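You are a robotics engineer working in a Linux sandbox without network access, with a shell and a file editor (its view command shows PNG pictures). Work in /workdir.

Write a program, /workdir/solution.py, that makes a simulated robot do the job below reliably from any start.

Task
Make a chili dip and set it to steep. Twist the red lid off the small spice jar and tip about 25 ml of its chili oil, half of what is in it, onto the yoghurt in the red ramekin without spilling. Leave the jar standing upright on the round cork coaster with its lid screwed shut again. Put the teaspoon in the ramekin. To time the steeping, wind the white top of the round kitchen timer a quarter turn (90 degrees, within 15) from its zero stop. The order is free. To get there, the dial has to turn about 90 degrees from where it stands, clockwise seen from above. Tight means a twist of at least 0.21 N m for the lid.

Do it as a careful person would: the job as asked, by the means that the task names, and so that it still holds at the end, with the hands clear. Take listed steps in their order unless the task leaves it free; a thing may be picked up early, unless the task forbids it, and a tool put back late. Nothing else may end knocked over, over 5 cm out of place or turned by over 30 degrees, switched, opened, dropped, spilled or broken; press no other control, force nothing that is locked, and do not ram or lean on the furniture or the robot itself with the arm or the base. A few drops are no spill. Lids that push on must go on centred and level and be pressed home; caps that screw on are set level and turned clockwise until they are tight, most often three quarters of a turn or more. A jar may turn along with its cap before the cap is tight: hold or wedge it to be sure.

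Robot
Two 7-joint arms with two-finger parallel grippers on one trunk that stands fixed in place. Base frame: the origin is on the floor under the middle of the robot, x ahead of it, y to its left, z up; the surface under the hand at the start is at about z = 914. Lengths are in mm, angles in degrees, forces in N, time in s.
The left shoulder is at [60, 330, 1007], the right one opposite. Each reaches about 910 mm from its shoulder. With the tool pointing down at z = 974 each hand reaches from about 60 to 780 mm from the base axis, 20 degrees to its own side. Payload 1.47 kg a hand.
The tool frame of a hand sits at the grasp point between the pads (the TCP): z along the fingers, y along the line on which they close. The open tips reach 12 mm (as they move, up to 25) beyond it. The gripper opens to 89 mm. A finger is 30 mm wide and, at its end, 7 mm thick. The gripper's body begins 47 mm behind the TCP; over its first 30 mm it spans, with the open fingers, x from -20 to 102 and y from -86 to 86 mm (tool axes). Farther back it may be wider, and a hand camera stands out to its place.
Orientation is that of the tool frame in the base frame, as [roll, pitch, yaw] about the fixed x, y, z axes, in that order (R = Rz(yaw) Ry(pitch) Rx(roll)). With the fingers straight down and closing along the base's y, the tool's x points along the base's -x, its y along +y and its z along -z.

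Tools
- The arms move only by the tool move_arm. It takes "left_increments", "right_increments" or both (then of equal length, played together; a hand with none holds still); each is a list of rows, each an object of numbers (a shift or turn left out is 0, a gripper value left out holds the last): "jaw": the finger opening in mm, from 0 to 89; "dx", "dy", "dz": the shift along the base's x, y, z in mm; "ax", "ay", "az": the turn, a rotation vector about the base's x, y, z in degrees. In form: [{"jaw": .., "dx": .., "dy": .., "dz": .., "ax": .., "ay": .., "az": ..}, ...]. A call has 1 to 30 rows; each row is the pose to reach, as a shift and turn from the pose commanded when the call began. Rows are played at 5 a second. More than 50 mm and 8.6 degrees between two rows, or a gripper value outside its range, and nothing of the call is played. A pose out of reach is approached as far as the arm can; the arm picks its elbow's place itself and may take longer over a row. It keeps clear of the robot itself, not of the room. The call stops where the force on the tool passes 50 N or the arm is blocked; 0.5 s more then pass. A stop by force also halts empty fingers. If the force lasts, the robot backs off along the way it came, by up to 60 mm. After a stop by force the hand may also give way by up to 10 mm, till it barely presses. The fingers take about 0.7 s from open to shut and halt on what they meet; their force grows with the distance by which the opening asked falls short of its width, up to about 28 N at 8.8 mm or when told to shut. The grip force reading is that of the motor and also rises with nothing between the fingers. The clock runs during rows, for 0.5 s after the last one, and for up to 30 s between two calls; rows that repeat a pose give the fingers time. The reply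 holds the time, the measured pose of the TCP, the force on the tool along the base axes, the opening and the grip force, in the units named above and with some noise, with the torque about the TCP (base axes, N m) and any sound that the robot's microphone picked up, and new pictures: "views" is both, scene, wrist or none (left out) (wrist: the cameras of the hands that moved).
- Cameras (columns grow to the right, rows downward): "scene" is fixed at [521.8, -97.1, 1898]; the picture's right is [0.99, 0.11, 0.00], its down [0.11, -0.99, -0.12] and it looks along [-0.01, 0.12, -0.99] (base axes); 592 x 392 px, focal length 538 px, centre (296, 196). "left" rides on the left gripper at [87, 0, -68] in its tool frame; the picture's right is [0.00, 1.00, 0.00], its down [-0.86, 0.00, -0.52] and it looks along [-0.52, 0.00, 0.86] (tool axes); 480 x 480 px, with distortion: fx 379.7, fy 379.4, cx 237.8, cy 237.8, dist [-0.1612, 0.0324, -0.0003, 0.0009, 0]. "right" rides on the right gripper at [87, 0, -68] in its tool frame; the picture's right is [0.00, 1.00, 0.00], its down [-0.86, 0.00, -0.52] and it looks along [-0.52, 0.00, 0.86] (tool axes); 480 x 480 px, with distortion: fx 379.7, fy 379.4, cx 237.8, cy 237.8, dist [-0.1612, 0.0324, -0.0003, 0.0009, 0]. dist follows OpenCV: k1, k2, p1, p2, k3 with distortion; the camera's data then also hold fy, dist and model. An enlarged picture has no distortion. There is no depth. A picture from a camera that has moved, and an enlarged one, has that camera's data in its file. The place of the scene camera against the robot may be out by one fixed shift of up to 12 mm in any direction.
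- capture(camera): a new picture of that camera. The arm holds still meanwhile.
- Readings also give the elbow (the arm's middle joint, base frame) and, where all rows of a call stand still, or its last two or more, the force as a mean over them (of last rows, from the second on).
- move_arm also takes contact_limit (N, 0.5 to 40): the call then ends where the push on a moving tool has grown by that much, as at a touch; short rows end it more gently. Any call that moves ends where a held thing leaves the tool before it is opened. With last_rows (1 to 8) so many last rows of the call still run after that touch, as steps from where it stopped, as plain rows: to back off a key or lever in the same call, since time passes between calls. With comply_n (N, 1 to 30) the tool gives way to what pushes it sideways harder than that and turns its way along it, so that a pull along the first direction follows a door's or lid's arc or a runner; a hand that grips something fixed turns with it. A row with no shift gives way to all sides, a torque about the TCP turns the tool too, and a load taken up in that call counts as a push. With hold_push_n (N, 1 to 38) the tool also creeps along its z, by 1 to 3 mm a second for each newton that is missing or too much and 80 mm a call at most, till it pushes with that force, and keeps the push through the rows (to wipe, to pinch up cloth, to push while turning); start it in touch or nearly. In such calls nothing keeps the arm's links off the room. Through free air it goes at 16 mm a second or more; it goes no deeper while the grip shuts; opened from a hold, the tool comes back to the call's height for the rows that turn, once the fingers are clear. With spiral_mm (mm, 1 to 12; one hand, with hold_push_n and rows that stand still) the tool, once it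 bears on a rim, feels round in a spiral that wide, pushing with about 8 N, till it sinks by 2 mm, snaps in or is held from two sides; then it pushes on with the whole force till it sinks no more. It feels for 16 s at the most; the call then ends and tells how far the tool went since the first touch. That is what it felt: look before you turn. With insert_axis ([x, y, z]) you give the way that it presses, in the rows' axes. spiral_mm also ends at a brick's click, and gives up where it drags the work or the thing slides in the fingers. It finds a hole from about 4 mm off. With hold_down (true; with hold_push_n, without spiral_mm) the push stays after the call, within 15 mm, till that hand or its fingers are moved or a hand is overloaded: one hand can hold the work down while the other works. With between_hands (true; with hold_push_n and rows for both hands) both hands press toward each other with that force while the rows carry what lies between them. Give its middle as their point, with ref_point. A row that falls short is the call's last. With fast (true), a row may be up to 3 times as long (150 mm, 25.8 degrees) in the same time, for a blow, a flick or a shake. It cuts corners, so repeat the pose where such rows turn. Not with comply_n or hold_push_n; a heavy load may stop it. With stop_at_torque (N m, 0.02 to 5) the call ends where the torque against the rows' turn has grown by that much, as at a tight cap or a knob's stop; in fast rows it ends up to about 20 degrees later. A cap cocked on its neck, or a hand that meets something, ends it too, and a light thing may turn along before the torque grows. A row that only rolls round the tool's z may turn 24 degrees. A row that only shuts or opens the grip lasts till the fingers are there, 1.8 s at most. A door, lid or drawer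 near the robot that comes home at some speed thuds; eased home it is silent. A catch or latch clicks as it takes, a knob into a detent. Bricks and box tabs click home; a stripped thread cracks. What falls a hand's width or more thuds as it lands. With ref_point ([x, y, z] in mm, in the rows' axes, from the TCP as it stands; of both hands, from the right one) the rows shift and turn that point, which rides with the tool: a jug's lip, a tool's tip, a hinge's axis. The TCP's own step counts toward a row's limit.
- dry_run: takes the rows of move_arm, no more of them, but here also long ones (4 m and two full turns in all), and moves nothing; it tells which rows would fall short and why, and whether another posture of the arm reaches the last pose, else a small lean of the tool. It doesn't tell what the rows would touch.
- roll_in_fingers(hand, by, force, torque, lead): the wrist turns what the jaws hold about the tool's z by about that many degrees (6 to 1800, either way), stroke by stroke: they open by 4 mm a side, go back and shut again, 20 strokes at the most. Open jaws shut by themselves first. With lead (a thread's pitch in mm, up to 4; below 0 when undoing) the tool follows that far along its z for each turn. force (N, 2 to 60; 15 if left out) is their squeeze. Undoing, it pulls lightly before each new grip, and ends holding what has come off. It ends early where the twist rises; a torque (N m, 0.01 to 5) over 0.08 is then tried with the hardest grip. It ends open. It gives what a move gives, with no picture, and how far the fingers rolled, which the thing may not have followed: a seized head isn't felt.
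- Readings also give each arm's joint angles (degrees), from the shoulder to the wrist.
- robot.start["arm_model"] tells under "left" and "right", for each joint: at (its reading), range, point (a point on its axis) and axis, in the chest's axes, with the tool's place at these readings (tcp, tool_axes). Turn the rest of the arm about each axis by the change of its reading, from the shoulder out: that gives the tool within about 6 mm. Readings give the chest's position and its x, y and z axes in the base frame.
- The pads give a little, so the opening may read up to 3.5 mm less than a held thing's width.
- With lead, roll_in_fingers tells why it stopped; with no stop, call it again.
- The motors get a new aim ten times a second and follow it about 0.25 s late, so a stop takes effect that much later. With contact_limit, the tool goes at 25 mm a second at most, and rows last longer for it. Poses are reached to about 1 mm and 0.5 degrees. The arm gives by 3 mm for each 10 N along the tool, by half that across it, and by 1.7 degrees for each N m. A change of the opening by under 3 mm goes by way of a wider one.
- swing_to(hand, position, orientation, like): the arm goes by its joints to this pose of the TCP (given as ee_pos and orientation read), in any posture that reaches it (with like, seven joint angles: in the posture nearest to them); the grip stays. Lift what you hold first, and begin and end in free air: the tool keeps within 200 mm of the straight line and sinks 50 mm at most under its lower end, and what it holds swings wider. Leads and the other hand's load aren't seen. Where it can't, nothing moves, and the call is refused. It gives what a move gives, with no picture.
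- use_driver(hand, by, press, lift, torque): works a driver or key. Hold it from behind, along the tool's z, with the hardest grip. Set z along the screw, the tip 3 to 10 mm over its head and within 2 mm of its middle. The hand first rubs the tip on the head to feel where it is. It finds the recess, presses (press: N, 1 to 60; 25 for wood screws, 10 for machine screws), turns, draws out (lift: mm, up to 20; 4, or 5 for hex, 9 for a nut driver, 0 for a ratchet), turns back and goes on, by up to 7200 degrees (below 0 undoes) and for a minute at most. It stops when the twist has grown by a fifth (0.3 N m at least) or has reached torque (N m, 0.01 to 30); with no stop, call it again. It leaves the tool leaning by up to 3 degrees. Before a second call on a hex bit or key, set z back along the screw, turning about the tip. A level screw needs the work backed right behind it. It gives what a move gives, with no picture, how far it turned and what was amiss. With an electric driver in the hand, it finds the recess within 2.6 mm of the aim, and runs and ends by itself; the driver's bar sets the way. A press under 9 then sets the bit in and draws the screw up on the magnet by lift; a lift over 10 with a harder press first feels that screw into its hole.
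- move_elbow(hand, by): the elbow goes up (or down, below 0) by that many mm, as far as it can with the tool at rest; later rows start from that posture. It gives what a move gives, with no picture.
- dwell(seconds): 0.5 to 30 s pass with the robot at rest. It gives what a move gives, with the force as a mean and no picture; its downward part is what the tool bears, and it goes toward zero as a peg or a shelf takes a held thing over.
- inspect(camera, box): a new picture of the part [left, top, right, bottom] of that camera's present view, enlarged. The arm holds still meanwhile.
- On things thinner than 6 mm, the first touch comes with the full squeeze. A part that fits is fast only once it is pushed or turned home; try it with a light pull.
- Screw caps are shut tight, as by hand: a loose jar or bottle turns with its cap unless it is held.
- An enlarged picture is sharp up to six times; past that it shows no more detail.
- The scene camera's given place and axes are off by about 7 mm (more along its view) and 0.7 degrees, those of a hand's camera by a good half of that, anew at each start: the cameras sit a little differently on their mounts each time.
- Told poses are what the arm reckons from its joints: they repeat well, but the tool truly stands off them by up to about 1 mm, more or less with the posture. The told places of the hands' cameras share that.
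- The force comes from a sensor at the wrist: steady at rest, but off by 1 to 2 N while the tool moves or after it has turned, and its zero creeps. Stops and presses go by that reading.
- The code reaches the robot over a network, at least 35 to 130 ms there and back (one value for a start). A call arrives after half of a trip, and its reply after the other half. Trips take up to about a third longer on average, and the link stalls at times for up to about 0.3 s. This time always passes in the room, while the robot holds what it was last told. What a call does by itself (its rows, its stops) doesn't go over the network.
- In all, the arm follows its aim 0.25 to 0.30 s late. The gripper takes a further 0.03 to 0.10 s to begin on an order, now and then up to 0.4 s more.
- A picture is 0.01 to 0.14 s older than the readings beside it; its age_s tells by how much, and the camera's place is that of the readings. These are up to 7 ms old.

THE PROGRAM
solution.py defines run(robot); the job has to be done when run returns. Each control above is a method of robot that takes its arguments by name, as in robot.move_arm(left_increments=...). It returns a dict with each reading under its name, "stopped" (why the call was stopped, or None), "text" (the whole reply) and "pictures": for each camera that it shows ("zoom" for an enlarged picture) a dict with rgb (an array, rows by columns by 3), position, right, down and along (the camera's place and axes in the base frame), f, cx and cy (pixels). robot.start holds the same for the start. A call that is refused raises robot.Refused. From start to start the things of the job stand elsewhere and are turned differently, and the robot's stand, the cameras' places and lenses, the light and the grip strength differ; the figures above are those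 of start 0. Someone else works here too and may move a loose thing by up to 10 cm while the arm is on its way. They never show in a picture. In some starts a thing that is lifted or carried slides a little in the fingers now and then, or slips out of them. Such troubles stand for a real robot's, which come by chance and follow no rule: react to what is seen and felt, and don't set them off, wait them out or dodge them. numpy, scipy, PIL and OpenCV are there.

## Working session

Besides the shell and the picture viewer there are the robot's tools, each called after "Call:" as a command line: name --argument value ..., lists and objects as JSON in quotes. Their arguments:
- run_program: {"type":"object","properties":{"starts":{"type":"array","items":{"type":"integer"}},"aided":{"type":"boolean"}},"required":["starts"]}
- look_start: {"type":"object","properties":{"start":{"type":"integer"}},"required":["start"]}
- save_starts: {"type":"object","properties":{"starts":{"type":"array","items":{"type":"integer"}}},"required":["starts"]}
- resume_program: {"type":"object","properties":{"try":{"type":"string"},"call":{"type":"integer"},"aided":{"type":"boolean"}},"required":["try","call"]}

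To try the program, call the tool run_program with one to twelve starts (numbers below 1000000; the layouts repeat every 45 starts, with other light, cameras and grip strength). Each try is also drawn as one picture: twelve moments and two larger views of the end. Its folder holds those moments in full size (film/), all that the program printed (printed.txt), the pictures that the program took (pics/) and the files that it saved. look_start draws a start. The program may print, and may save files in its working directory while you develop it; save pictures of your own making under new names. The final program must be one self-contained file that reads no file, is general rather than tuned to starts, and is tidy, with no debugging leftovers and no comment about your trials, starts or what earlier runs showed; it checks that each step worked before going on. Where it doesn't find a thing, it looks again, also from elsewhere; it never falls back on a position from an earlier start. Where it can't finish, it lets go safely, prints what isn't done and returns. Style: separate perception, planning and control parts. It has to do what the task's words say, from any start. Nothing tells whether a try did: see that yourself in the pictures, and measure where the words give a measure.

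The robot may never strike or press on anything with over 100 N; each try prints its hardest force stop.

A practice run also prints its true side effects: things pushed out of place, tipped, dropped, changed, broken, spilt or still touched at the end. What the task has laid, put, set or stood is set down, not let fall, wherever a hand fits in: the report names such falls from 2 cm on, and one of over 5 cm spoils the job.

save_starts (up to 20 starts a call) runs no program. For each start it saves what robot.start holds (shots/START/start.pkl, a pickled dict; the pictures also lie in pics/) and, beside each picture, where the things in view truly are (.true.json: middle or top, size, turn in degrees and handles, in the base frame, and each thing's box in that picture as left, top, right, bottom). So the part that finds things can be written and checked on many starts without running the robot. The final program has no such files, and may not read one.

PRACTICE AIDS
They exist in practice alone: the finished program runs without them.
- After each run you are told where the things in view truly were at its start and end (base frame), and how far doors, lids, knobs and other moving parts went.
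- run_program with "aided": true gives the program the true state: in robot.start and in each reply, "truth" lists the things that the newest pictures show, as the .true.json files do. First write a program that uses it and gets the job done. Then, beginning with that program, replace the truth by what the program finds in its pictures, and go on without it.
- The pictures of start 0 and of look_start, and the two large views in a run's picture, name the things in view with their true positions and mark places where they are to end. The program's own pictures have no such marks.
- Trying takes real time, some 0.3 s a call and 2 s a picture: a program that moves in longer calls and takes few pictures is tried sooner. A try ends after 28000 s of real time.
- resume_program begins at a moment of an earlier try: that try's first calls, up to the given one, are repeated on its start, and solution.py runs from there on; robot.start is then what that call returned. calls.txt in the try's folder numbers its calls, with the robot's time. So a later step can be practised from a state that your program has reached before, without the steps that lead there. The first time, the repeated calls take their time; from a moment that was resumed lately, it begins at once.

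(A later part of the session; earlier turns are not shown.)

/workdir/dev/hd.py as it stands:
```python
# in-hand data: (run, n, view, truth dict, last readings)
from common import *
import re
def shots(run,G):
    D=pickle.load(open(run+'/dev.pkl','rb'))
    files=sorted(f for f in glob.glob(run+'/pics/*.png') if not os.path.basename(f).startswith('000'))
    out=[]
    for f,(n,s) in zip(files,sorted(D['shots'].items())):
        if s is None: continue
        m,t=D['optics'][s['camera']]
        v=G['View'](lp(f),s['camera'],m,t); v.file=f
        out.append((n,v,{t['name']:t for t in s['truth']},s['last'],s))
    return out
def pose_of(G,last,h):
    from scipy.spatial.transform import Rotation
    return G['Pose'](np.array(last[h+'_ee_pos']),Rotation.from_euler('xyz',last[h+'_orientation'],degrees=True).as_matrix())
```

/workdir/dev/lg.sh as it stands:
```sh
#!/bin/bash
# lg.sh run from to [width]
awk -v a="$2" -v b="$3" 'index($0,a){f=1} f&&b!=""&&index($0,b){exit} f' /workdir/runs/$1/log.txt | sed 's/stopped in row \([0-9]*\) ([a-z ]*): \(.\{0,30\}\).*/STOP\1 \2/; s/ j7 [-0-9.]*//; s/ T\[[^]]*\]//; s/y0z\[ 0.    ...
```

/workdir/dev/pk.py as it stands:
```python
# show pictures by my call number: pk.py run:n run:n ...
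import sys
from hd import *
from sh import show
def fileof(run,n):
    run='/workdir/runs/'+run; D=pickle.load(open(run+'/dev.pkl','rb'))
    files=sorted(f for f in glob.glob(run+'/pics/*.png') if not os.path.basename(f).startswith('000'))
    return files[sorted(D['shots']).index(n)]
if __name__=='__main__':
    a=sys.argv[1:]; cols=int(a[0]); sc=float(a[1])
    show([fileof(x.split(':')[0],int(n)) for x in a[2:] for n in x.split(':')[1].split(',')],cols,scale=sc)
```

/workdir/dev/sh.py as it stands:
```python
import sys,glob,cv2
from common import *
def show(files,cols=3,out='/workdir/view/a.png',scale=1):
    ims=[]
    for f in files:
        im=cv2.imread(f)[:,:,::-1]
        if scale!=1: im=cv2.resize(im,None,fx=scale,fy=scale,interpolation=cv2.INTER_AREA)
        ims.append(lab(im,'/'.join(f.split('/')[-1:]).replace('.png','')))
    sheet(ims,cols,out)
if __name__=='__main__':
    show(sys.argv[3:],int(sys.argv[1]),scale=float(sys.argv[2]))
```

```bash
cd /workdir && dev/lg.sh 024_start9 "> shut()" "> stand_on_coaster" 200| grep -vE "dwell" | head -40; dev/lg.sh 024_start9 "> stand_on_coaster()" "> free_hands" 200 | grep -A12 "> set_down" | grep -vE "note"
```

```text
> shut()
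> present()
 149 t262 r n21 p[399.8, -80.5, 1160.2] o[-179.9, 44.8, 171.9] F[0.0, 0.1, -1.5] w41.1
 150 t267 r n21 p[499.7, 40.1, 1105.1] o[-115.9, 90.0, -123.8] F[-0.3, 0.2, -1.4] w41.1
 152 capture right t268
 SLID spice jar in right off [7.8 0.7 8.5] tilt 6 expected 0
 held lid in left off [-0.4 0. -0.4] tilt 0 expected 0
< refit_held jar [45. 0. 3.] -> None
> seat_lid()
 153 t272 l n17 p[503.1, 39.8, 1268.8] o[170.1, 8.3, 96.3] F[-0.2, 0.1, 0.3] w38.9
 155 capture left t273
 SLID spice jar in right off [7.7 0.7 8.5] tilt 6 expected 0
 held lid in left off [0.5 0.2 0.3] tilt 13 expected 13
< refit_held lid [ 0.2 -0. 109. ] -> [ 0.4 0. 110.3]
> press_lid(277.00)
 156 t275 l n5 p[503.2, 40.4, 1194.2] o[-179.9, 0.2, 97.0] F[0.1, -0.3, 0.7] w38.9
 158 t280 l n15 {'contact_limit': 4.0} p[503.9, 40.0, 1176.3] o[-180.0, 0.2, 97.0] F[0.7, 0.4, 1.5] w38.9 STOP15 the force on the tool changed 
 159 t283 l n12 {'hold_push_n': 6.0} p[503.7, 40.1, 1173.8] o[179.7, 0.3, 97.0] F[0.5, 0.4, 6.5] w38.9
< press_lid = [ 0.9 -0.5 0. ]
< lid_offset = [ 1.7 -0. 5. ]
 160 t284 l n2 p[503.7, 40.0, 1182.0] o[-179.8, 0.1, 97.0] F[0.5, 0.2, -0.2] w38.9
> press_lid(277.00)
 161 t285 l n1 p[505.3, 38.4, 1189.4] o[-179.5, -0.3, 97.0] F[0.1, 0.1, 0.2] w38.9
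 163 t286 l n1 p[505.6, 38.6, 1192.7] o[179.8, -0.3, 97.0] F[0.1, 0.3, 0.1] w38.9
 165 t291 l n15 {'contact_limit': 4.0} p[505.5, 39.4, 1171.6] o[179.8, -0.3, 97.0] F[1.1, 0.2, 0.2] w38.9
 166 t294 l n12 {'hold_push_n': 6.0} p[506.5, 38.7, 1161.9] o[179.3, -0.1, 97.1] F[2.1, 0.8, 6.7] w38.9
< press_lid = [0.9 0.4 0. ]
< lid_offset = [ 3. 1. -6.3]
 167 t298 l n16 {'hold_push_n': 5.0, 'stop_at_torque': 0.3} p[505.2, 40.5, 1162.9] o[-177.5, 0.5, -92.6] F[5.7, 1.9, 2.9] w39.2
> tighten_lid()
> grip_lid_squarely(172.00)
> reach_for_lid()
 168 t299 l n2 p[502.8, 38.8, 1159.7] o[-178.9, 0.3, -93.1] F[-0.2, 0.0, 0.2] w58.1
 169 t303 l n15 p[504.2, 37.3, 1160.8] o[178.9, -0.2, -8.5] F[0.1, -0.2, 0.0] w58.1
 171 t305 l n1 p[507.4, 39.4, 1163.5] o[179.9, 0.0, -7.6] F[-0.1, -0.3, -0.1] w58.1
 174 t309 l n3 p[507.2, 39.4, 1163.8] o[179.9, 0.0, -7.6] F[-0.1, 0.2, 0.2] w38.5
 176 t317 l n29 {'stop_at_torque': 0.2} p[507.6, 39.2, 1162.7] o[179.8, 0.5, -152.8] F[3.4, -0.4, 0.5] w38.9
> grip_lid_squarely(172.00)
> reach_for_lid()
 177 t318 l n2 p[506.7, 39.3, 1162.0] o[179.6, -0.1, -152.8] F[0.1, 0.2, 0.3] w57.7
> set_down(left, P[ 652.9 229.3 1030.2]y97s[0. 0.])
 206 t366 l n1 p[653.1, 229.8, 1054.3] o[-179.9, 0.1, -82.6] F[0.2, -0.2, 0.3] w38.9
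 207 t371 l n25 {'contact_limit': 3.0} p[653.0, 229.6, 1029.2] o[-179.9, 0.2, -82.6] F[0.2, 0.3, 0.5] w38.9 STOP21 the force on the tool changed 
 208 t372 l n2 p[653.0, 229.6, 1029.2] o[-179.9, 0.2, -82.6] F[0.2, 0.2, 0.3] w68.8
 209 t373 l n4 p[653.0, 229.6, 1054.1] o[-179.9, 0.1, -82.6] F[-0.1, -0.1, -0.3] w68.8
 210 t375 l n4 p[653.1, 229.7, 1103.4] o[-179.9, 0.1, -82.6] F[-0.4, 0.1, -0.4] w68.8
 211 t376 l n2 p[652.9, 229.8, 1103.5] o[-179.9, 0.1, -82.6] F[0.0, -0.2, -0.2] w88.8
 213 capture left t377
 MOVED spice jar [654. 230. 995.] -> [680. 231. 970.] tilt 0
 MOVED lid [ 653. 231. 1040.] -> [ 680. 231. 1015.] tilt 0
--
> set_down(left, P[ 653.1 228.2 1029.2]y97s[0. 0.])
 253 t445 l n1 p[653.5, 228.2, 1053.4] o[179.7, -0.3, -82.9] F[0.0, -0.2, -0.2] w38.5
 254 t450 l n25 {'contact_limit': 3.0} p[653.1, 228.5, 1028.7] o[179.7, -0.3, -82.9] F[0.2, 0.2, 1.0] w38.5 STOP21 the force on the tool changed 
 255 t451 l n2 p[653.0, 228.6, 1028.2] o[179.6, -0.3, -82.9] F[0.0, -0.3, -1.0] w68.5
 256 t452 l n4 p[653.2, 228.2, 1052.8] o[179.7, -0.3, -82.9] F[0.0, 0.2, 0.0] w68.8
 257 t454 l n4 p[652.7, 228.2, 1103.0] o[179.7, -0.3, -82.9] F[-0.1, 0.0, -0.3] w68.8
 258 t455 l n2 p[652.7, 228.2, 1103.2] o[179.7, -0.3, -82.9] F[-0.2, 0.1, 0.0] w88.8
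 260 capture left t456
 MOVED spice jar [653. 228. 995.] -> [684. 236. 970.] tilt 0
 MOVED lid [ 653. 228. 1039.] -> [ 684. 236. 1015.] tilt 0
--
> set_down(left, P[ 655.2 228.4 1029.5]y97s[0. 0.])
 300 t522 l n1 p[655.1, 228.2, 1053.8] o[-179.8, 0.3, -83.3] F[0.2, 0.1, -0.1] w38.9
 301 t527 l n25 {'contact_limit': 3.0} p[655.3, 228.5, 1028.5] o[-179.8, 0.2, -83.3] F[0.1, 0.0, 0.5] w38.9 STOP21 the force on the tool changed 
 302 t529 l n2 p[655.3, 228.4, 1028.6] o[-179.8, 0.2, -83.3] F[-0.2, -0.2, 0.1] w68.8
 303 t530 l n4 p[654.7, 228.3, 1053.4] o[-179.8, 0.2, -83.3] F[-0.2, 0.0, -0.4] w68.8
 304 t532 l n4 p[654.5, 228.5, 1102.8] o[-179.3, -0.2, -83.3] F[0.1, -0.3, 0.0] w68.8
 305 t533 l n2 p[654.4, 228.4, 1103.0] o[-179.3, -0.2, -83.3] F[-0.4, -0.3, -0.2] w88.8
 307 capture left t534
 MOVED spice jar [655. 229. 995.] -> [627. 225. 970.] tilt 0
 MOVED lid [ 655. 228. 1040.] -> [ 626. 225. 1015.] tilt 0
--
> set_down(left, P[ 655.4 228.3 1029.1]y97s[0. 0.])
 347 t600 l n1 p[655.3, 227.9, 1053.2] o[179.9, -0.3, -82.9] F[0.1, -0.2, 0.0] w39.2
 348 t604 l n25 {'contact_limit': 3.0} p[654.9, 227.6, 1029.0] o[179.9, -0.3, -82.9] F[0.0, 0.4, 0.3] w39.2 STOP21 the force on the tool changed 
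 349 t606 l n2 p[654.9, 227.6, 1029.0] o[179.9, -0.3, -82.9] F[0.1, 0.3, -0.1] w69.2
 350 t607 l n4 p[654.9, 227.8, 1053.1] o[179.9, -0.3, -82.9] F[0.3, 0.1, -0.2] w69.2
 351 t609 l n4 p[655.1, 228.5, 1103.8] o[-179.7, -0.2, -82.9] F[0.1, 0.7, -0.3] w69.2
 352 t610 l n2 p[654.9, 228.2, 1103.1] o[-179.7, -0.2, -82.9] F[-0.1, -0.2, -0.3] w88.8
 354 capture left t611
 MOVED spice jar [656. 228. 994.] -> [656. 228. 970.] tilt 0
 MOVED lid [ 655. 229. 1039.] -> [ 656. 228. 1015.] tilt 0
```

```bash
cd /workdir && grep -n -E "t=3(6[4-9]|7[0-8])|  3(6[4-9]|7[0-8])\.| 3(6[4-9]|7[0-8])\.[0-9] s" runs/024_start9/calls.txt | head -20; sed -n 1,6p runs/024_start9/calls.txt
```

```text
204:204 364.8 s dwell
205:205 364.9 s capture
206:206 365.8 s move_arm
207:207 370.6 s move_arm
208:208 372.0 s move_arm
209:209 373.4 s move_arm
210:210 374.8 s move_arm
211:211 376.0 s move_arm
212:212 377.1 s dwell
213:213 377.2 s capture
1 3.6 s move_arm
2 7.3 s move_arm
3 10.5 s move_arm
4 11.5 s dwell
5 11.6 s capture
6 15.8 s move_arm
```

```bash
cd /workdir/dev && python3 pk.py 4 0.8 024_start9:205,213,260,307
```

```text
(no output)
```

View /workdir/view/a.png

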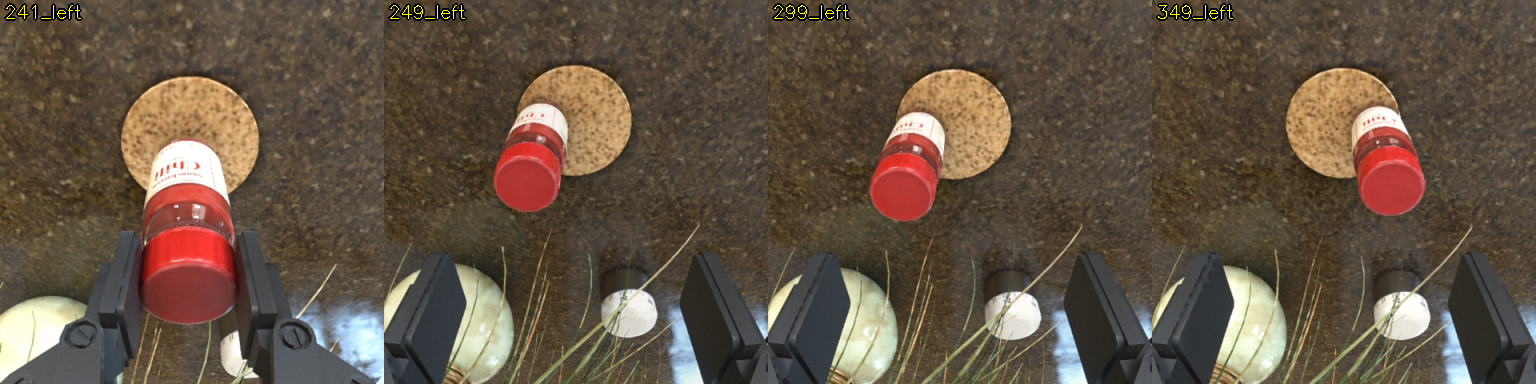

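```bash
cd /workdir && cat > solution.py <<'EOF'
def run(robot):
    def show(tag, rep=None):
        c = robot.capture(camera="left")
        T = {t["name"]: t for t in c["truth"]}
        print(tag, rep and (rep["left_gripper_width"], rep["left_ft_force"], rep["left_ee_pos"]), [(n, T[n]["centre"], T[n].get("tilt")) for n in ("spice jar", "lid") if n in T])
    show("start", robot.start)
    for i in range(1):
        show("open", robot.move_arm(left_increments=[{"jaw": 68.9}] * 2))
    show("dwell", robot.dwell(seconds=0.5))
    show("up", robot.move_arm(left_increments=[{"dz": 6.25 * k} for k in range(1, 5)]))
    show("up", robot.move_arm(left_increments=[{"dz": 12.5 * k} for k in range(1, 5)]))
    show("open", robot.move_arm(left_increments=[{"jaw": 89}] * 2))
EOF
```

```text
(no output)
```

Call:
resume_program --try "024_start9" --call 207 --aided true

```text
start 9: the program ran to its end; ended at 378 s after 11 calls; force stops 0; side effects: none; picture: runs/025_start9/film.png
truly, at the start (base frame, mm): spice jar middle [379.0, 206.0, 964.0], turned -10.0 degrees; ramekin middle [641.0, -57.0, 937.0], turned -37.0 degrees; coaster middle [653.0, 228.0, 917.0], turned 143.0 degrees; teaspoon middle [491.0, -233.0, 921.0], turned 156.0 degrees; dial middle [565.0, 425.0, 962.0], turned to 0.0 degrees (shut 0.0, open 355.0); lid middle [379.0, 206.0, 1008.0], turned -10.0 degrees
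truly, at the end (base frame, mm): spice jar middle [679.0, 231.0, 970.0], turned 24.0 degrees; ramekin middle [641.0, -57.0, 937.0], turned -37.0 degrees; coaster middle [653.0, 228.0, 917.0], turned 143.0 degrees; teaspoon middle [491.0, -233.0, 921.0], turned 156.0 degrees; dial middle [565.0, 425.0, 962.0], turned to 0.0 degrees (shut 0.0, open 355.0); lid middle [679.0, 231.0, 1015.0], turned -108.0 degrees; grass leaves middle [694.0, 377.0, 1073.0], turned to 0.3 degrees (shut -85.0, open 70.0); grass leaves middle [646.0, 408.0, 1092.0], turned to 1.4 degrees (shut -85.0, open 70.0); grass leaves middle [767.0, 377.0, 1084.0], turned to 0.1 degrees (shut -85.0, open 70.0); grass leaves middle [780.0, 383.0, 1124.0], turned to 0.2 degrees (shut -85.0, open 70.0); grass leaves middle [784.0, 389.0, 1118.0], turned to 0.0 degrees (shut -85.0, open 70.0); grass leaves middle [725.0, 420.0, 1157.0], turned to 0.0 degrees (shut -85.0, open 70.0); grass leaves middle [705.0, 450.0, 1160.0], turned to 0.0 degrees (shut -85.0, open 70.0); grass leaves middle [671.0, 481.0, 1154.0], turned to 0.8 degrees (shut -85.0, open 70.0); artificial grass bunch middle [774.0, 456.0, 1141.0], turned 0.0 degrees; grass leaves middle [648.0, 489.0, 1108.0], turned to 0.8 degrees (shut -85.0, open 70.0)
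truly, parts that move: dial turns from 0 (shut) to 355 (open) degrees: 0 at the start, 0 to 0 on the way, 0 at the end; grass leaves turns from -85 (shut) to 70 (open) degrees: 1.4 at the start, 0 to 1.4 on the way, 0 at the end; grass leaves turns from -85 (shut) to 70 (open) degrees: 0.8 at the start, 0.8 to 0.8 on the way, 0.8 at the end; grass leaves turns from -85 (shut) to 70 (open) degrees: 0.3 at the start, 0 to 0.3 on the way, 0 at the end; grass leaves turns from -85 (shut) to 70 (open) degrees: 0.2 at the start, 0.1 to 0.2 on the way, 0.2 at the end; grass leaves turns from -85 (shut) to 70 (open) degrees: 0 at the start, 0 to 0.1 on the way, 0 at the end; top peninsula stack drawer slides from 0 (shut) to 380 (open) mm: 0 at the start, 0 to 0 on the way, 0 at the end
start (38.9, [0.2, 0.3, 0.5], [653.2, 229.7, 1029.1]) [('spice jar', [654.0, 230.0, 970.0], 2), ('lid', [653.0, 231.0, 1015.0], 2)]
open (68.8, [-0.1, 0.3, -0.1], [653.2, 229.7, 1029.1]) [('spice jar', [673.0, 231.0, 971.0], 7), ('lid', [667.0, 232.0, 1016.0], 7)]
dwell (68.8, [0.1, 0.2, 0.0], [653.2, 229.7, 1029.1]) [('spice jar', [672.0, 231.0, 971.0], 7), ('lid', [667.0, 232.0, 1016.0], 7)]
up (68.8, [0.2, 0.2, -0.3], [652.7, 229.3, 1053.9]) [('spice jar', [679.0, 231.0, 970.0], 0), ('lid', [679.0, 231.0, 1015.0], 0)]
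up (68.8, [-0.1, -0.2, -0.2], [652.8, 229.1, 1103.7]) [('spice jar', [679.0, 231.0, 970.0], 0), ('lid', [679.0, 231.0, 1015.0], 0)]
open (88.8, [-0.2, -0.1, -0.3], [652.9, 229.7, 1104.4]) [('spice jar', [679.0, 231.0, 970.0], 0), ('lid', [679.0, 231.0, 1015.0], 0)]
```

```bash
cd /workdir && cat > solution.py <<'EOF'
def run(robot):
    def show(tag, rep):
        c = robot.capture(camera="left")
        T = {t["name"]: t for t in c["truth"]}
        print(tag, rep["left_gripper_width"], rep["left_finger_force"], rep["left_ft_force"], rep["left_ft_torque"], [(T[n]["centre"], T[n].get("tilt")) for n in ("spice jar", "lid") if n in T])
    show("start", robot.dwell(seconds=1.0))
    for jaw in (34, 38, 41.5, 45, 50, 58, 69):
        show(jaw, robot.move_arm(left_increments=[{"jaw": jaw}] * 2))
EOF
```

```text
(no output)
```

Call:
resume_program --try "024_start9" --call 207 --aided true

```text
start 9: the program ran to its end; ended at 382 s after 16 calls; force stops 0; side effects: spice jar/cap is still touched; picture: runs/026_start9/film.png
truly, at the start (base frame, mm): spice jar middle [379.0, 206.0, 964.0], turned -10.0 degrees; ramekin middle [641.0, -57.0, 937.0], turned -37.0 degrees; coaster middle [653.0, 228.0, 917.0], turned 143.0 degrees; teaspoon middle [491.0, -233.0, 921.0], turned 156.0 degrees; dial middle [565.0, 425.0, 962.0], turned to 0.0 degrees (shut 0.0, open 355.0); lid middle [379.0, 206.0, 1008.0], turned -10.0 degrees
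truly, at the end (base frame, mm): spice jar middle [671.0, 230.0, 971.0], turned 24.0 degrees; ramekin middle [641.0, -57.0, 937.0], turned -37.0 degrees; coaster middle [654.0, 228.0, 917.0], turned 143.0 degrees; teaspoon middle [491.0, -233.0, 921.0], turned 156.0 degrees; dial middle [565.0, 425.0, 962.0], turned to 0.0 degrees (shut 0.0, open 355.0); lid middle [668.0, 230.0, 1015.0], turned -108.0 degrees; grass leaves middle [694.0, 377.0, 1073.0], turned to 0.3 degrees (shut -85.0, open 70.0); grass leaves middle [646.0, 408.0, 1092.0], turned to 1.4 degrees (shut -85.0, open 70.0); grass leaves middle [767.0, 377.0, 1084.0], turned to 0.1 degrees (shut -85.0, open 70.0); grass leaves middle [780.0, 383.0, 1124.0], turned to 0.2 degrees (shut -85.0, open 70.0); grass leaves middle [784.0, 389.0, 1118.0], turned to 0.0 degrees (shut -85.0, open 70.0); kitchen timer middle [565.0, 425.0, 931.0], turned -95.0 degrees; grass leaves middle [725.0, 420.0, 1157.0], turned to 0.0 degrees (shut -85.0, open 70.0); artificial grass bunch middle [774.0, 456.0, 1141.0], turned 0.0 degrees; round vase middle [768.0, 458.0, 989.0], turned 0.0 degrees; grass leaves middle [705.0, 450.0, 1160.0], turned to 0.0 degrees (shut -85.0, open 70.0)
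truly, parts that move: dial turns from 0 (shut) to 355 (open) degrees: 0 at the start, 0 to 0 on the way, 0 at the end; grass leaves turns from -85 (shut) to 70 (open) degrees: 0.3 at the start, 0 to 0.3 on the way, 0 at the end; grass leaves turns from -85 (shut) to 70 (open) degrees: 1.4 at the start, 0 to 1.4 on the way, 0 at the end; grass leaves turns from -85 (shut) to 70 (open) degrees: 0.1 at the start, 0.1 to 0.2 on the way, 0.2 at the end; grass leaves turns from -85 (shut) to 70 (open) degrees: 0 at the start, 0 to 0 on the way, 0 at the end
start 38.9 27.7 [-0.1, 0.1, 0.2] [-0.01, -0.02, 0.0] [([654.0, 230.0, 970.0], 1), ([653.0, 231.0, 1015.0], 2)]
34 38.9 17.2 [0.1, -0.2, 0.2] [0.03, 0.0, 0.0] [([654.0, 230.0, 970.0], 1), ([653.0, 231.0, 1015.0], 2)]
38 40.0 7.3 [0.2, 0.5, 1.9] [0.04, -0.05, 0.0] [([658.0, 230.0, 971.0], 7), ([653.0, 230.0, 1015.0], 7)]
41.5 41.4 0.0 [0.4, 0.0, -0.1] [-0.01, 0.02, 0.0] [([659.0, 230.0, 971.0], 6), ([654.0, 229.0, 1016.0], 6)]
45 44.4 0.6 [0.4, 0.1, -0.2] [-0.01, 0.03, 0.0] [([659.0, 230.0, 971.0], 5), ([656.0, 230.0, 1015.0], 5)]
50 49.6 0.4 [0.3, 0.0, -0.1] [0.0, 0.01, 0.0] [([661.0, 230.0, 971.0], 3), ([658.0, 230.0, 1015.0], 3)]
58 57.7 0.1 [-0.3, -0.1, -1.6] [0.02, 0.02, 0.0] [([666.0, 231.0, 971.0], 5), ([662.0, 230.0, 1016.0], 5)]
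69 68.5 0.3 [0.0, 0.0, 0.0] [0.0, -0.07, 0.0] [([671.0, 230.0, 971.0], 5), ([668.0, 230.0, 1015.0], 5)]
```

```bash
cd /workdir && dev/lg.sh 024_start35 "> put_back()" "" 190 | grep -vE "^< note\(|note_near\((coaster|jar|ramekin)" | head -48; echo ....; dev/lg.sh 024_start35 "> wind()" "> turn_dial" 190 | grep -vE "^< note\(|note_near\((coaster|jar|ramekin)" | head -40
```

```text
> put_back()
> slide_to([492.7 306. 914. ])
> approach(timer, (.,.))
< choose = (right,opt(30 P[353.4 77.3 973. ]y19s[ -0. -30.] w35 m267))
 285 t504 r n21 p[301.5, 59.3, 1067.5] o[-179.7, 29.9, -161.2] F[1.4, 0.9, 0.1] w88.9
 287 capture right t505
 dial 92.8
 timer yaw -5.0
 leaves -45.4
 leaves -30.2
 leaves 2.2
 leaves -50.3
< note_near(timer) = P[363.1 80. 914. ]
 288 t506 r n2 p[301.6, 59.0, 1067.6] o[-179.7, 29.9, -161.3] F[1.4, 0.7, 0.1] w80.2
 289 t510 r n16 {'contact_limit': 6.0} p[339.5, 71.3, 1002.5] o[-179.7, 29.9, -161.3] F[-0.1, 0.1, -0.3] w80.2
 291 capture right t511
 dial 92.1
 timer yaw -5.0
 leaves -45.4
 leaves 2.2
 leaves -30.2
< note_near(timer) = P[363. 80.2 914. ]
< approach = (right,P[355.9 77.8 973. ]y19s[ -0. -30.])
> grasp(right, P[355.9 77.8 973. ]y19s[ -0. -30.], dial, 62.00)
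 292 t513 r n7 {'contact_limit': 6.0} p[356.4, 77.4, 972.3] o[-179.7, 29.9, -161.3] F[-0.2, -0.2, 0.3] w80.2
 293 t514 r n3 p[356.4, 77.4, 972.5] o[-179.7, 29.9, -161.2] F[-0.3, -0.3, 0.4] w61.9
 294 t516 r n2 p[356.7, 77.6, 978.1] o[-179.7, 29.9, -161.2] F[-0.3, -0.1, -1.6] w61.9
 295 t522 r n27 {'contact_limit': 5.0} p[422.6, 194.4, 977.9] o[-179.9, 29.8, -161.3] F[-0.6, -0.2, -1.8] w61.9 STOP15 the force on the tool changed 
 296 t523 r n7 {'contact_limit': 3.0} p[422.7, 194.0, 977.4] o[179.7, 29.8, -161.5] F[-0.7, -0.4, -1.0] w61.9 STOP4 the force on the tool changed 
 297 t525 r n2 p[423.1, 194.8, 977.3] o[-179.9, 30.0, -161.3] F[-0.5, -0.5, 0.2] w80.2
 298 t528 r n12 p[371.1, 176.2, 1073.1] o[-179.8, 30.0, -161.2] F[0.0, 0.3, 0.1] w80.2
 300 capture right t529
 dial 89.9
 leaves -26.8
 MOVED kitchen timer [361. 80. 931.] -> [428. 196. 931.] tilt 0
 timer yaw -7.0
 leaves 1.1
 leaves -45.4
 leaves -24.5
< note_near(timer) = P[430. 196.7 914. ]
 301 t534 r n21 p[270.8, -400.1, 1250.2] o[-179.7, 0.0, 110.2] F[-2.7, -0.5, 0.2] w80.2
! slide_to Trouble('the timer is not where it was to be slid')
> withdraw()
 302 t535 l n1 p[270.8, 399.4, 1250.1] o[179.9, 0.4, -109.7] F[-0.1, -0.2, -0.1] w88.5
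 303 t535 r n1 p[270.9, -399.9, 1250.2] o[-179.7, 0.0, 110.2] F[-2.9, -0.9, -0.1] w80.2
> put_back()
> slide_to([492.7 306. 914. ])
> approach(timer, (.,.))
....
> wind()
< open_spot(P[519.3 310.4 914. ], Obstacles(columns=array([[ 560. , -380. , 12. , 992. ], [ 560. , -370.) = [360. 80. 914.]
> slide_to([360. 80. 914.])
> approach(timer, (.,.))
< choose = (left,opt(44 P[513. 306.4 973. ]y33s[ -0. -30.] w36 m310))
 205 t386 l n14 p[466.9, 276.7, 1067.3] o[179.5, 30.2, -147.9] F[0.3, -0.2, 0.0] w88.9
 in leaves 25
 208 capture left t387
< note_near(timer) = P[520.1 307.4 914. ]
 209 t389 l n2 p[467.0, 276.8, 1067.9] o[179.6, 30.3, -147.8] F[0.2, 0.1, 0.0] w79.4
 in leaves 27
 211 t392 l n15 {'contact_limit': 6.0} p[499.1, 294.4, 1002.4] o[179.5, 30.2, -147.8] F[-0.1, 0.0, 0.0] w79.4
 in leaves 42
 leaves 12.1
 leaves 0.1
 214 capture left t394
 leaves 12.1
 leaves 0.1
< note_near(timer) = P[520.7 307.7 914. ]
< approach = (left,P[514.3 303.7 973. ]y33s[ -0. -30.])
> grasp(left, P[514.3 303.7 973. ]y33s[ -0. -30.], dial, 62.00)
 215 t396 l n8 {'contact_limit': 6.0} p[514.1, 303.9, 973.0] o[179.8, 30.3, -147.7] F[-0.9, 0.6, 1.8] w79.4
 in leaves 40
 MOVED kitchen timer [520. 307. 931.] -> [522. 305. 931.] tilt 0
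 leaves 12.7
 leaves 0.3
 217 t398 l n3 p[514.3, 304.0, 972.9] o[179.8, 30.2, -147.8] F[0.1, 0.1, 0.0] w63.1 STOP3 the held thing left the tool; 
 in leaves 41
 MOVED kitchen timer [522. 305. 931.] -> [522. 308. 931.] tilt 0
 leaves 11.9
 leaves 0.4
! grasp Trouble('the left hand was stopped: STOP3 the held thing left the tool; 
> withdraw()
 219 t400 l n2 p[514.3, 304.1, 972.9] o[179.8, 30.2, -147.8] F[-0.2, 0.4, 0.0] w77.9
 in leaves 41
 leaves 11.8
 leaves 0.4
 221 t402 l n8 p[484.4, 284.6, 1033.4] o[179.8, 30.2, -147.9] F[-0.1, 0.3, -0.1] w77.9
 in leaves 38
 223 t406 l n19 p[270.7, 400.2, 1249.7] o[179.9, -0.1, -110.0] F[0.0, 0.5, -0.3] w77.9
```

```bash
cd /workdir && for s in 9 25; do echo == $s; dev/lg.sh 024_start$s "> wind()" "" 170 | grep -vE "^< note\(|note_near\((coaster|jar|ramekin)|dial [0-9]|capture|timer yaw" | grep -B22 -A3 "! slide_to" ; done
```

```text
== 9
< choose = (left,opt(35 P[353.2 277.1 973. ]y41s[ -0. -30.] w51 m404))
 438 t763 l n13 p[311.3, 241.2, 1068.5] o[179.8, 30.1, -139.3] F[-0.2, 0.4, -0.3] w88.4
< note_near(timer) = P[359.1 282.4 914. ]
 441 t765 l n2 p[311.2, 241.3, 1068.6] o[179.9, 30.0, -139.3] F[-0.3, 0.2, -0.2] w79.5
 442 t769 l n16 {'contact_limit': 6.0} p[340.1, 266.3, 1003.5] o[179.8, 30.0, -139.2] F[0.0, 0.2, 0.2] w79.5
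< note_near(timer) = P[359.2 282.5 914. ]
< approach = (left,P[353.5 277.6 973. ]y41s[ -0. -30.])
> grasp(left, P[353.5 277.6 973. ]y41s[ -0. -30.], dial, 62.00)
 445 t773 l n8 {'contact_limit': 6.0} p[353.7, 278.4, 973.2] o[179.8, 30.0, -139.2] F[-0.1, -0.1, 0.1] w79.5
 446 t774 l n3 p[353.5, 277.9, 973.6] o[179.9, 30.1, -139.2] F[-0.1, -0.1, 0.3] w61.0
 447 t775 l n2 p[353.7, 277.8, 978.5] o[179.9, 30.1, -139.3] F[-0.1, 0.0, -1.9] w61.0
 448 t784 l n23 {'contact_limit': 5.0} p[507.9, 402.2, 980.3] o[179.9, 30.1, -139.2] F[0.8, -0.2, 0.7] w61.0 STOP21 the force on the tool changed 
 in leaves 25
 SLID kitchen timer in left off [ 7.8 -0.1 3.9] tilt 0 expected 0
 450 t785 l n9 {'contact_limit': 3.0} p[507.8, 402.2, 980.3] o[179.9, 30.1, -139.2] F[0.3, 0.1, 0.2] w61.0 STOP3 the force on the tool changed 
 in leaves 25
 SLID kitchen timer in left off [ 7.8 -0.2 4. ] tilt 0 expected 0
 452 t787 l n2 p[507.8, 402.2, 980.3] o[179.9, 30.1, -139.2] F[0.1, 0.0, 0.0] w79.5
 in leaves 29
 454 t790 l n12 p[466.2, 365.3, 1075.4] o[179.9, 30.1, -139.2] F[0.1, 0.0, -0.5] w79.5
< note_near(timer) = P[511.6 405.3 914. ]
 457 t794 l n13 p[269.7, 399.8, 1249.8] o[-179.7, -0.1, -110.3] F[0.3, 0.1, 0.0] w79.5
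! slide_to Trouble('the timer is not where it was to be slid')
> withdraw()
 458 t795 l n1 p[269.9, 399.8, 1249.7] o[-179.7, -0.1, -110.3] F[0.6, -0.1, -0.1] w79.5
 459 t796 r n1 p[269.6, -400.0, 1250.2] o[179.6, 0.3, 109.6] F[-0.1, 0.4, 0.5] w88.8
== 25
< approach = (left,P[616.8 169.4 973. ]y34s[ -0. -30.])
> grasp(left, P[616.8 169.4 973. ]y34s[ -0. -30.], dial, 62.00)
 250 t453 l n8 {'contact_limit': 6.0} p[616.6, 169.7, 972.3] o[-179.8, 30.0, -145.7] F[0.0, -0.1, 0.2] w79.9
 in leaves 31
 leaves 6.1
 252 t455 l n3 p[616.3, 169.8, 972.5] o[-179.8, 30.0, -145.7] F[-0.1, 0.2, 0.0] w61.6
 in leaves 32
 254 t456 l n2 p[616.9, 169.8, 977.5] o[-179.9, 30.0, -145.7] F[0.0, 0.1, -1.9] w61.6
 in leaves 37
 held kitchen timer in left off [-0.2 0.1 -0.5] tilt 0 expected 0
 256 t461 l n29 {'contact_limit': 5.0} p[517.5, 126.3, 979.6] o[-179.8, 30.1, -145.7] F[-0.4, -0.7, 1.1] w61.2 STOP12 the force on the tool changed 
 in leaves 9
 SLID kitchen timer in left off [-0.9 -0.2 8.2] tilt 0 expected 0
 258 t462 l n8 {'contact_limit': 3.0} p[517.7, 126.6, 979.6] o[-179.7, 30.1, -145.7] F[0.4, -0.3, 0.3] w61.2 STOP3 the force on the tool changed 
 in leaves 10
 SLID kitchen timer in left off [-1.8 0. 8.7] tilt 0 expected 0
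 260 t464 l n2 p[517.8, 126.5, 979.6] o[-179.7, 30.1, -145.7] F[0.1, 0.0, 0.1] w79.7
 in leaves 6
 262 t466 l n11 p[471.8, 96.5, 1074.6] o[-179.7, 30.1, -145.7] F[0.0, 0.0, -0.2] w79.7
 leaves 0.1
< note_near(timer) = P[528.4 133.7 914. ]
 265 t471 l n14 p[269.8, 400.0, 1249.7] o[179.8, 0.1, -110.0] F[-0.2, -1.3, -0.7] w79.7
! slide_to Trouble('the timer is not where it was to be slid')
> withdraw()
 266 t472 l n1 p[270.0, 399.9, 1249.7] o[179.7, 0.1, -110.1] F[-0.1, -1.3, -0.8] w79.7
 267 t473 r n1 p[269.8, -399.9, 1250.2] o[180.0, 0.0, 109.8] F[-0.3, -0.4, 0.3] w88.8
```

```bash
cd /workdir && dev/lg.sh 024_start35 " 223 t406" "> put_back" 170 | grep -vE "^< note\(|note_near\((coaster|jar|ramekin)|dial [0-9]|timer yaw" | head -64; cd dev; python3 pk.py 3 0.85 024_start35:208,214,216,218,222,224 2>&1 | tail -1
```

```text
 223 t406 l n19 p[270.7, 400.2, 1249.7] o[179.9, -0.1, -110.0] F[0.0, 0.5, -0.3] w77.9
 224 t407 r n1 p[269.8, -399.4, 1249.6] o[179.9, 0.3, 110.0] F[-1.3, 0.0, -0.3] w88.9
> wind()
< open_spot(P[520.7 307.7 914. ], Obstacles(columns=array([[ 560. , -380. , 12. , 992. ], [ 560. , -370.) = [360. 80. 914.]
> slide_to([360. 80. 914.])
> approach(timer, (.,.))
< choose = (left,opt(44 P[514.3 303.7 973. ]y32s[ 0. -30.] w36 m309))
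 226 t412 l n14 p[468.2, 273.8, 1068.2] o[179.7, 29.8, -148.1] F[0.0, -0.2, -0.6] w88.9
 in leaves 25
 229 capture left t414
< note_near(timer) = P[523. 306. 914.]
 230 t415 l n2 p[468.3, 274.2, 1068.5] o[179.8, 29.9, -148.0] F[-0.2, 0.0, -0.4] w80.2
 in leaves 27
 232 t419 l n16 {'contact_limit': 6.0} p[502.0, 293.1, 1002.8] o[179.8, 29.8, -148.0] F[0.1, 0.0, 0.3] w80.2
 in leaves 43
 235 capture left t420
< note_near(timer) = P[523.3 306.4 914. ]
< approach = (left,P[517. 302.4 973. ]y32s[ 0. -30.])
> grasp(left, P[517. 302.4 973. ]y32s[ 0. -30.], dial, 62.00)
 236 t422 l n8 {'contact_limit': 6.0} p[517.3, 302.9, 972.8] o[179.8, 29.9, -148.0] F[-0.5, -0.3, 0.2] w80.2
 in leaves 44
 MOVED kitchen timer [523. 306. 931.] -> [526. 304. 931.] tilt 0
 leaves 12.0
 leaves 0.5
 238 t424 l n3 p[517.2, 302.4, 973.1] o[179.9, 29.9, -147.9] F[-0.2, -0.4, -0.1] w62.3
 in leaves 43
 leaves 11.9
 leaves 0.6
 240 t425 l n2 p[517.4, 302.8, 977.8] o[179.8, 29.6, -148.0] F[0.3, 0.1, -2.4] w62.3
 in leaves 42
 held kitchen timer in left off [-1.4 -0.6 0.5] tilt 0 expected 0
 leaves 18.4
 leaves 0.6
 242 t437 l n28 {'contact_limit': 5.0} p[353.7, 76.0, 979.3] o[-179.9, 30.8, -147.7] F[0.3, 1.0, -1.0] w61.6
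 243 t439 l n8 {'contact_limit': 3.0} p[353.8, 76.5, 973.9] o[179.8, 31.6, -147.8] F[-0.4, 0.4, 0.2] w61.6 STOP7 the force on the tool changed 
 244 t440 l n2 p[354.2, 76.2, 973.8] o[179.8, 30.1, -147.7] F[-0.4, -0.4, 0.0] w79.4
 245 t443 l n11 p[305.5, 44.9, 1067.4] o[179.8, 30.0, -147.8] F[0.0, -0.1, 0.0] w79.4
 247 t445 l n1 p[305.8, 45.6, 1067.3] o[179.8, 31.6, -148.2] F[-0.3, 0.0, -0.2] w79.4
 249 capture left t446
 MOVED kitchen timer [525. 307. 936.] -> [361. 80. 931.] tilt 0
 leaves -57.6
 leaves -16.0
 leaves -42.9
 leaves 4.2
 leaves -60.7
< note_near(timer) = P[361.9 80.4 914. ]
 250 t450 l n14 p[269.2, 399.9, 1249.8] o[-179.6, 0.1, -110.0] F[-0.2, -0.5, 0.5] w79.4
> turn_dial(96.00)
> approach(timer, (.,.))
< choose = (left,opt(8 P[361.9 80.4 975. ]y85s[0. 0.] w125 m255))
 252 t454 l n13 p[361.7, 80.3, 1069.6] o[-179.8, 0.0, -94.7] F[-0.2, 0.1, 0.1] w88.9
 254 capture left t455
 leaves -5.2
 leaves -45.8
 leaves -0.8
 leaves 2.2
 leaves -50.5
 leaves -30.4
< note_near(timer) = P[360.9 80.6 914. ]
 255 t456 l n2 p[361.6, 80.6, 1069.6] o[-179.8, 0.0, -94.7] F[-0.4, -0.2, 0.0] w88.9
 256 t459 l n14 {'contact_limit': 6.0} p[361.2, 80.6, 1002.4] o[-179.8, 0.0, -94.7] F[0.1, -0.1, 0.0] w88.9
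 258 capture left t460
 leaves -5.2
 leaves -45.8
ValueError: 224 is not in list
```

```bash
cd /workdir/dev; python3 pk.py 3 1.0 024_start35:208,214,216,229,235,237 2>&1 | tail -1
```

```text
(no output)
```

View /workdir/view/a.png

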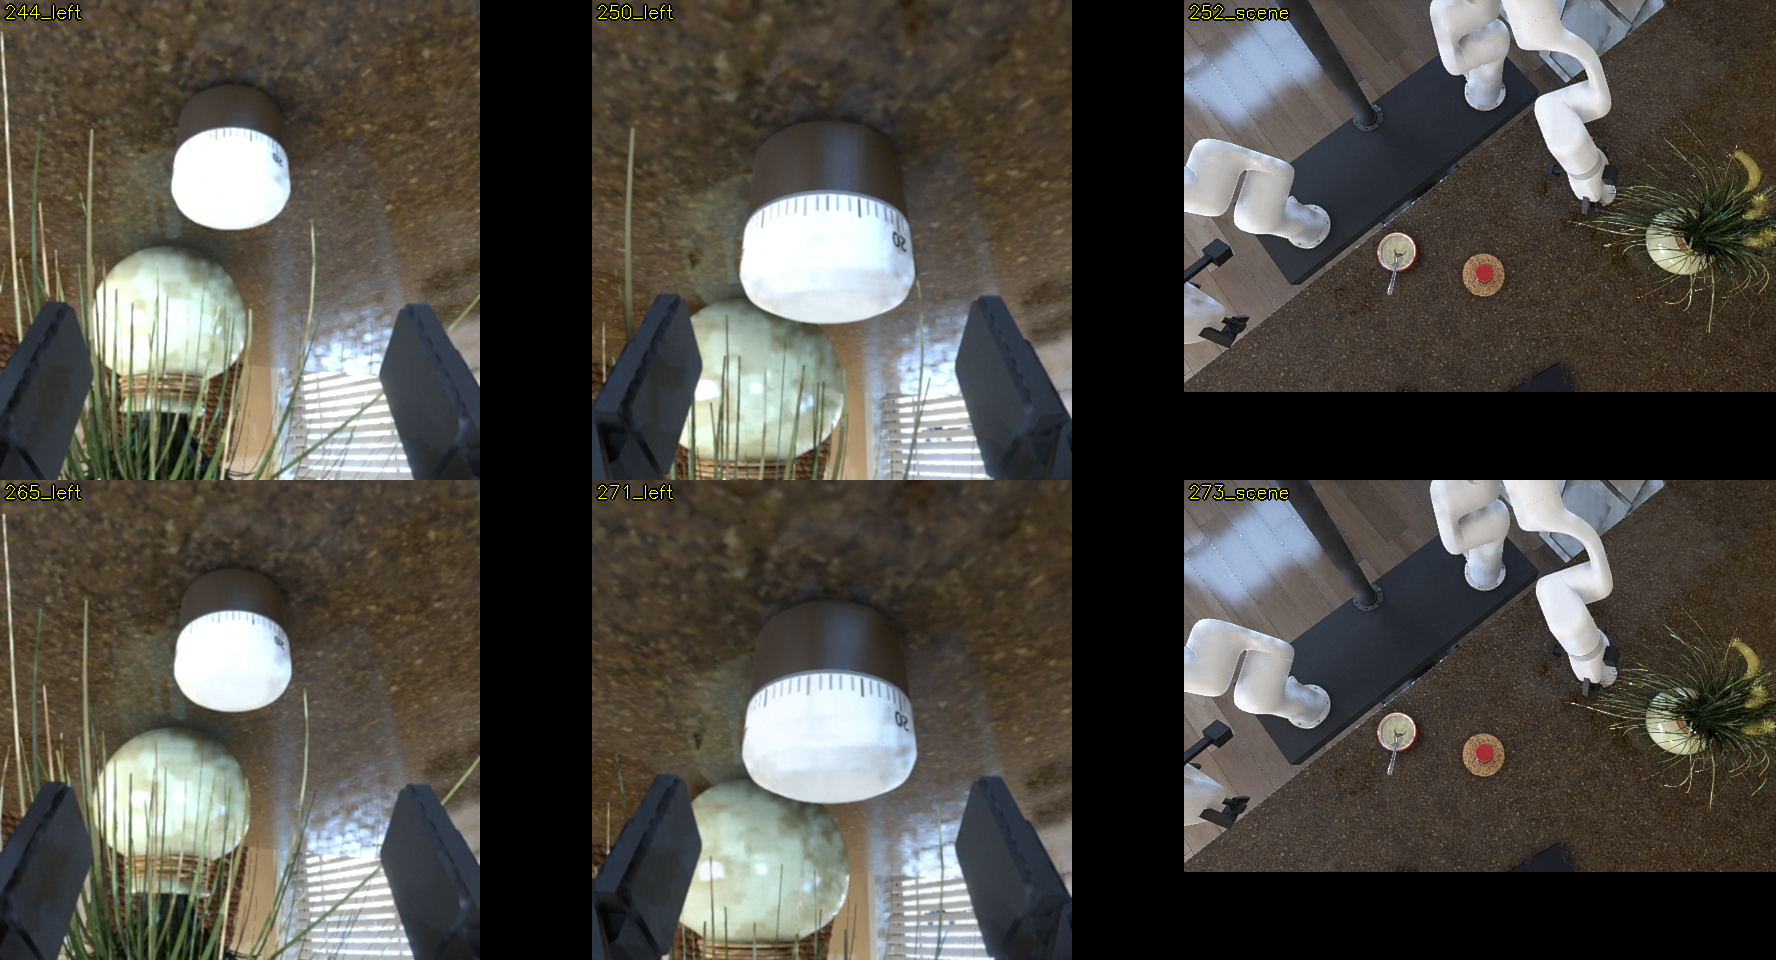

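```bash
cd /workdir && dev/lg.sh 024_start41 "> take_lid_off()" "> stand_on_coaster" 190 | grep -vE "^< note\(|dwell" | sed -n '12,200p' | grep -n -B14 -A12 "slipped" | head -60; grep -n "MOVED" runs/024_start41/log.txt | head; dev/lg.sh 024_start19 "> pick_up()" "> wind" 190 | grep -B5 -A3 "slipped"; grep "MOVED teas" runs/024_start19/log.txt
```

```text
52- held spice jar in right off [0.7 0.1 1.5] tilt 54 expected 55
53- held lid in left off [-0.3 -0.8 -0.8] tilt 0 expected 0
54-< note_near(ramekin) = P[ 529.8 -324.2 914. ]
55-< read_level = 23.00
56-> shut()
57-> present()
58- 109 t225 r n23 p[400.0, -79.7, 1160.2] o[-179.8, 45.0, 172.1] F[0.0, -0.7, -1.4] w41.2
59- 110 t230 r n21 p[500.1, 40.5, 1104.5] o[170.7, 90.0, 162.5] F[0.0, -0.6, -1.8] w41.2
60- 112 capture right t231
61- SLID spice jar in right off [3.7 0.5 3. ] tilt 2 expected 0
62- held lid in left off [-0.3 -0.8 -0.8] tilt 0 expected 0
63-< refit_held jar [45. 0. 3.] -> [48.6 -0. 8.1]
64-> seat_lid()
65- 113 t234 l n17 p[487.9, 75.5, 1245.0] o[176.7, 2.1, 93.6] F[-0.7, -0.6, 0.3] w0.0 heard: thud, thud STOP15 the held thing left the tool; 
66:! seat_lid Trouble('the lid slipped out of the left hand')
67-> withdraw()
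68- 114 t241 l n30 p[283.9, 378.4, 1249.4] o[179.9, -0.1, -96.5] F[0.0, 0.0, -0.5] w0.0
69- 115 t243 l n4 p[269.5, 400.3, 1249.8] o[-179.6, -0.2, -109.9] F[0.0, 0.1, 0.0] w0.0
70-> shut()
71-> present()
72- 117 capture right t244
73- held spice jar in right off [ 0. 0.5 -2.1] tilt 2 expected 0
74-< refit_held jar [48.6 -0. 8.1] -> [48.1 -0. 8.5]
75-! shut Trouble('the lid is no longer in the hand')
76-> withdraw()
77- 118 t245 l n1 p[269.5, 400.0, 1249.7] o[-179.6, -0.2, -109.9] F[0.2, 0.0, 0.0] w0.0
78-> shut()
237:      MOVED spice jar [ 554. -175.  995.] -> [ 556. -175.  970.] tilt 0
310:      MOVED teaspoon [ 547. -304. 1016.] -> [ 550. -301.  955.] tilt 28
324:      MOVED lid [ 339.  330. 1086.] -> [139.  90. 749.] tilt 0
> lower_into_ramekin(left)
> approach(ramekin, (.,.))
< choose = (left,opt(0 P[ 452.1 -230. 992.1]y135s[-0.5 42. ] w190 m158))
< clear_look(left, [ 432.1 -209.7 954. ], 55.00, [[ 0.7 -0.7 0. ] [-0.7 -0.7 0. ] [ 0. 0. -1. ]]) = P[ 487.4 -137.5 1145.5]y135s[ 0.4 11.5]
 174 t325 l n24 p[589.9, 25.0, 1099.7] o[179.8, -3.8, -22.8] F[0.7, 1.0, -1.9] w0.0 heard: thud STOP17 the held thing left the tool; 
! approach Trouble('the teaspoon slipped out of the left hand')
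> withdraw()
 175 t326 l n2 p[588.8, 23.0, 1102.1] o[179.7, -4.2, -22.9] F[0.4, 0.3, 0.1] w30.0
 176 t328 l n7 p[585.0, 24.9, 1171.8] o[179.0, -10.1, -22.8] F[0.0, 0.4, -0.2] w30.0
      MOVED teaspoon [624. 118. 921.] -> [647.  97. 921.] tilt 0
      MOVED teaspoon [ 447. -219. 1012.] -> [ 454. -223.  955.] tilt 28
```

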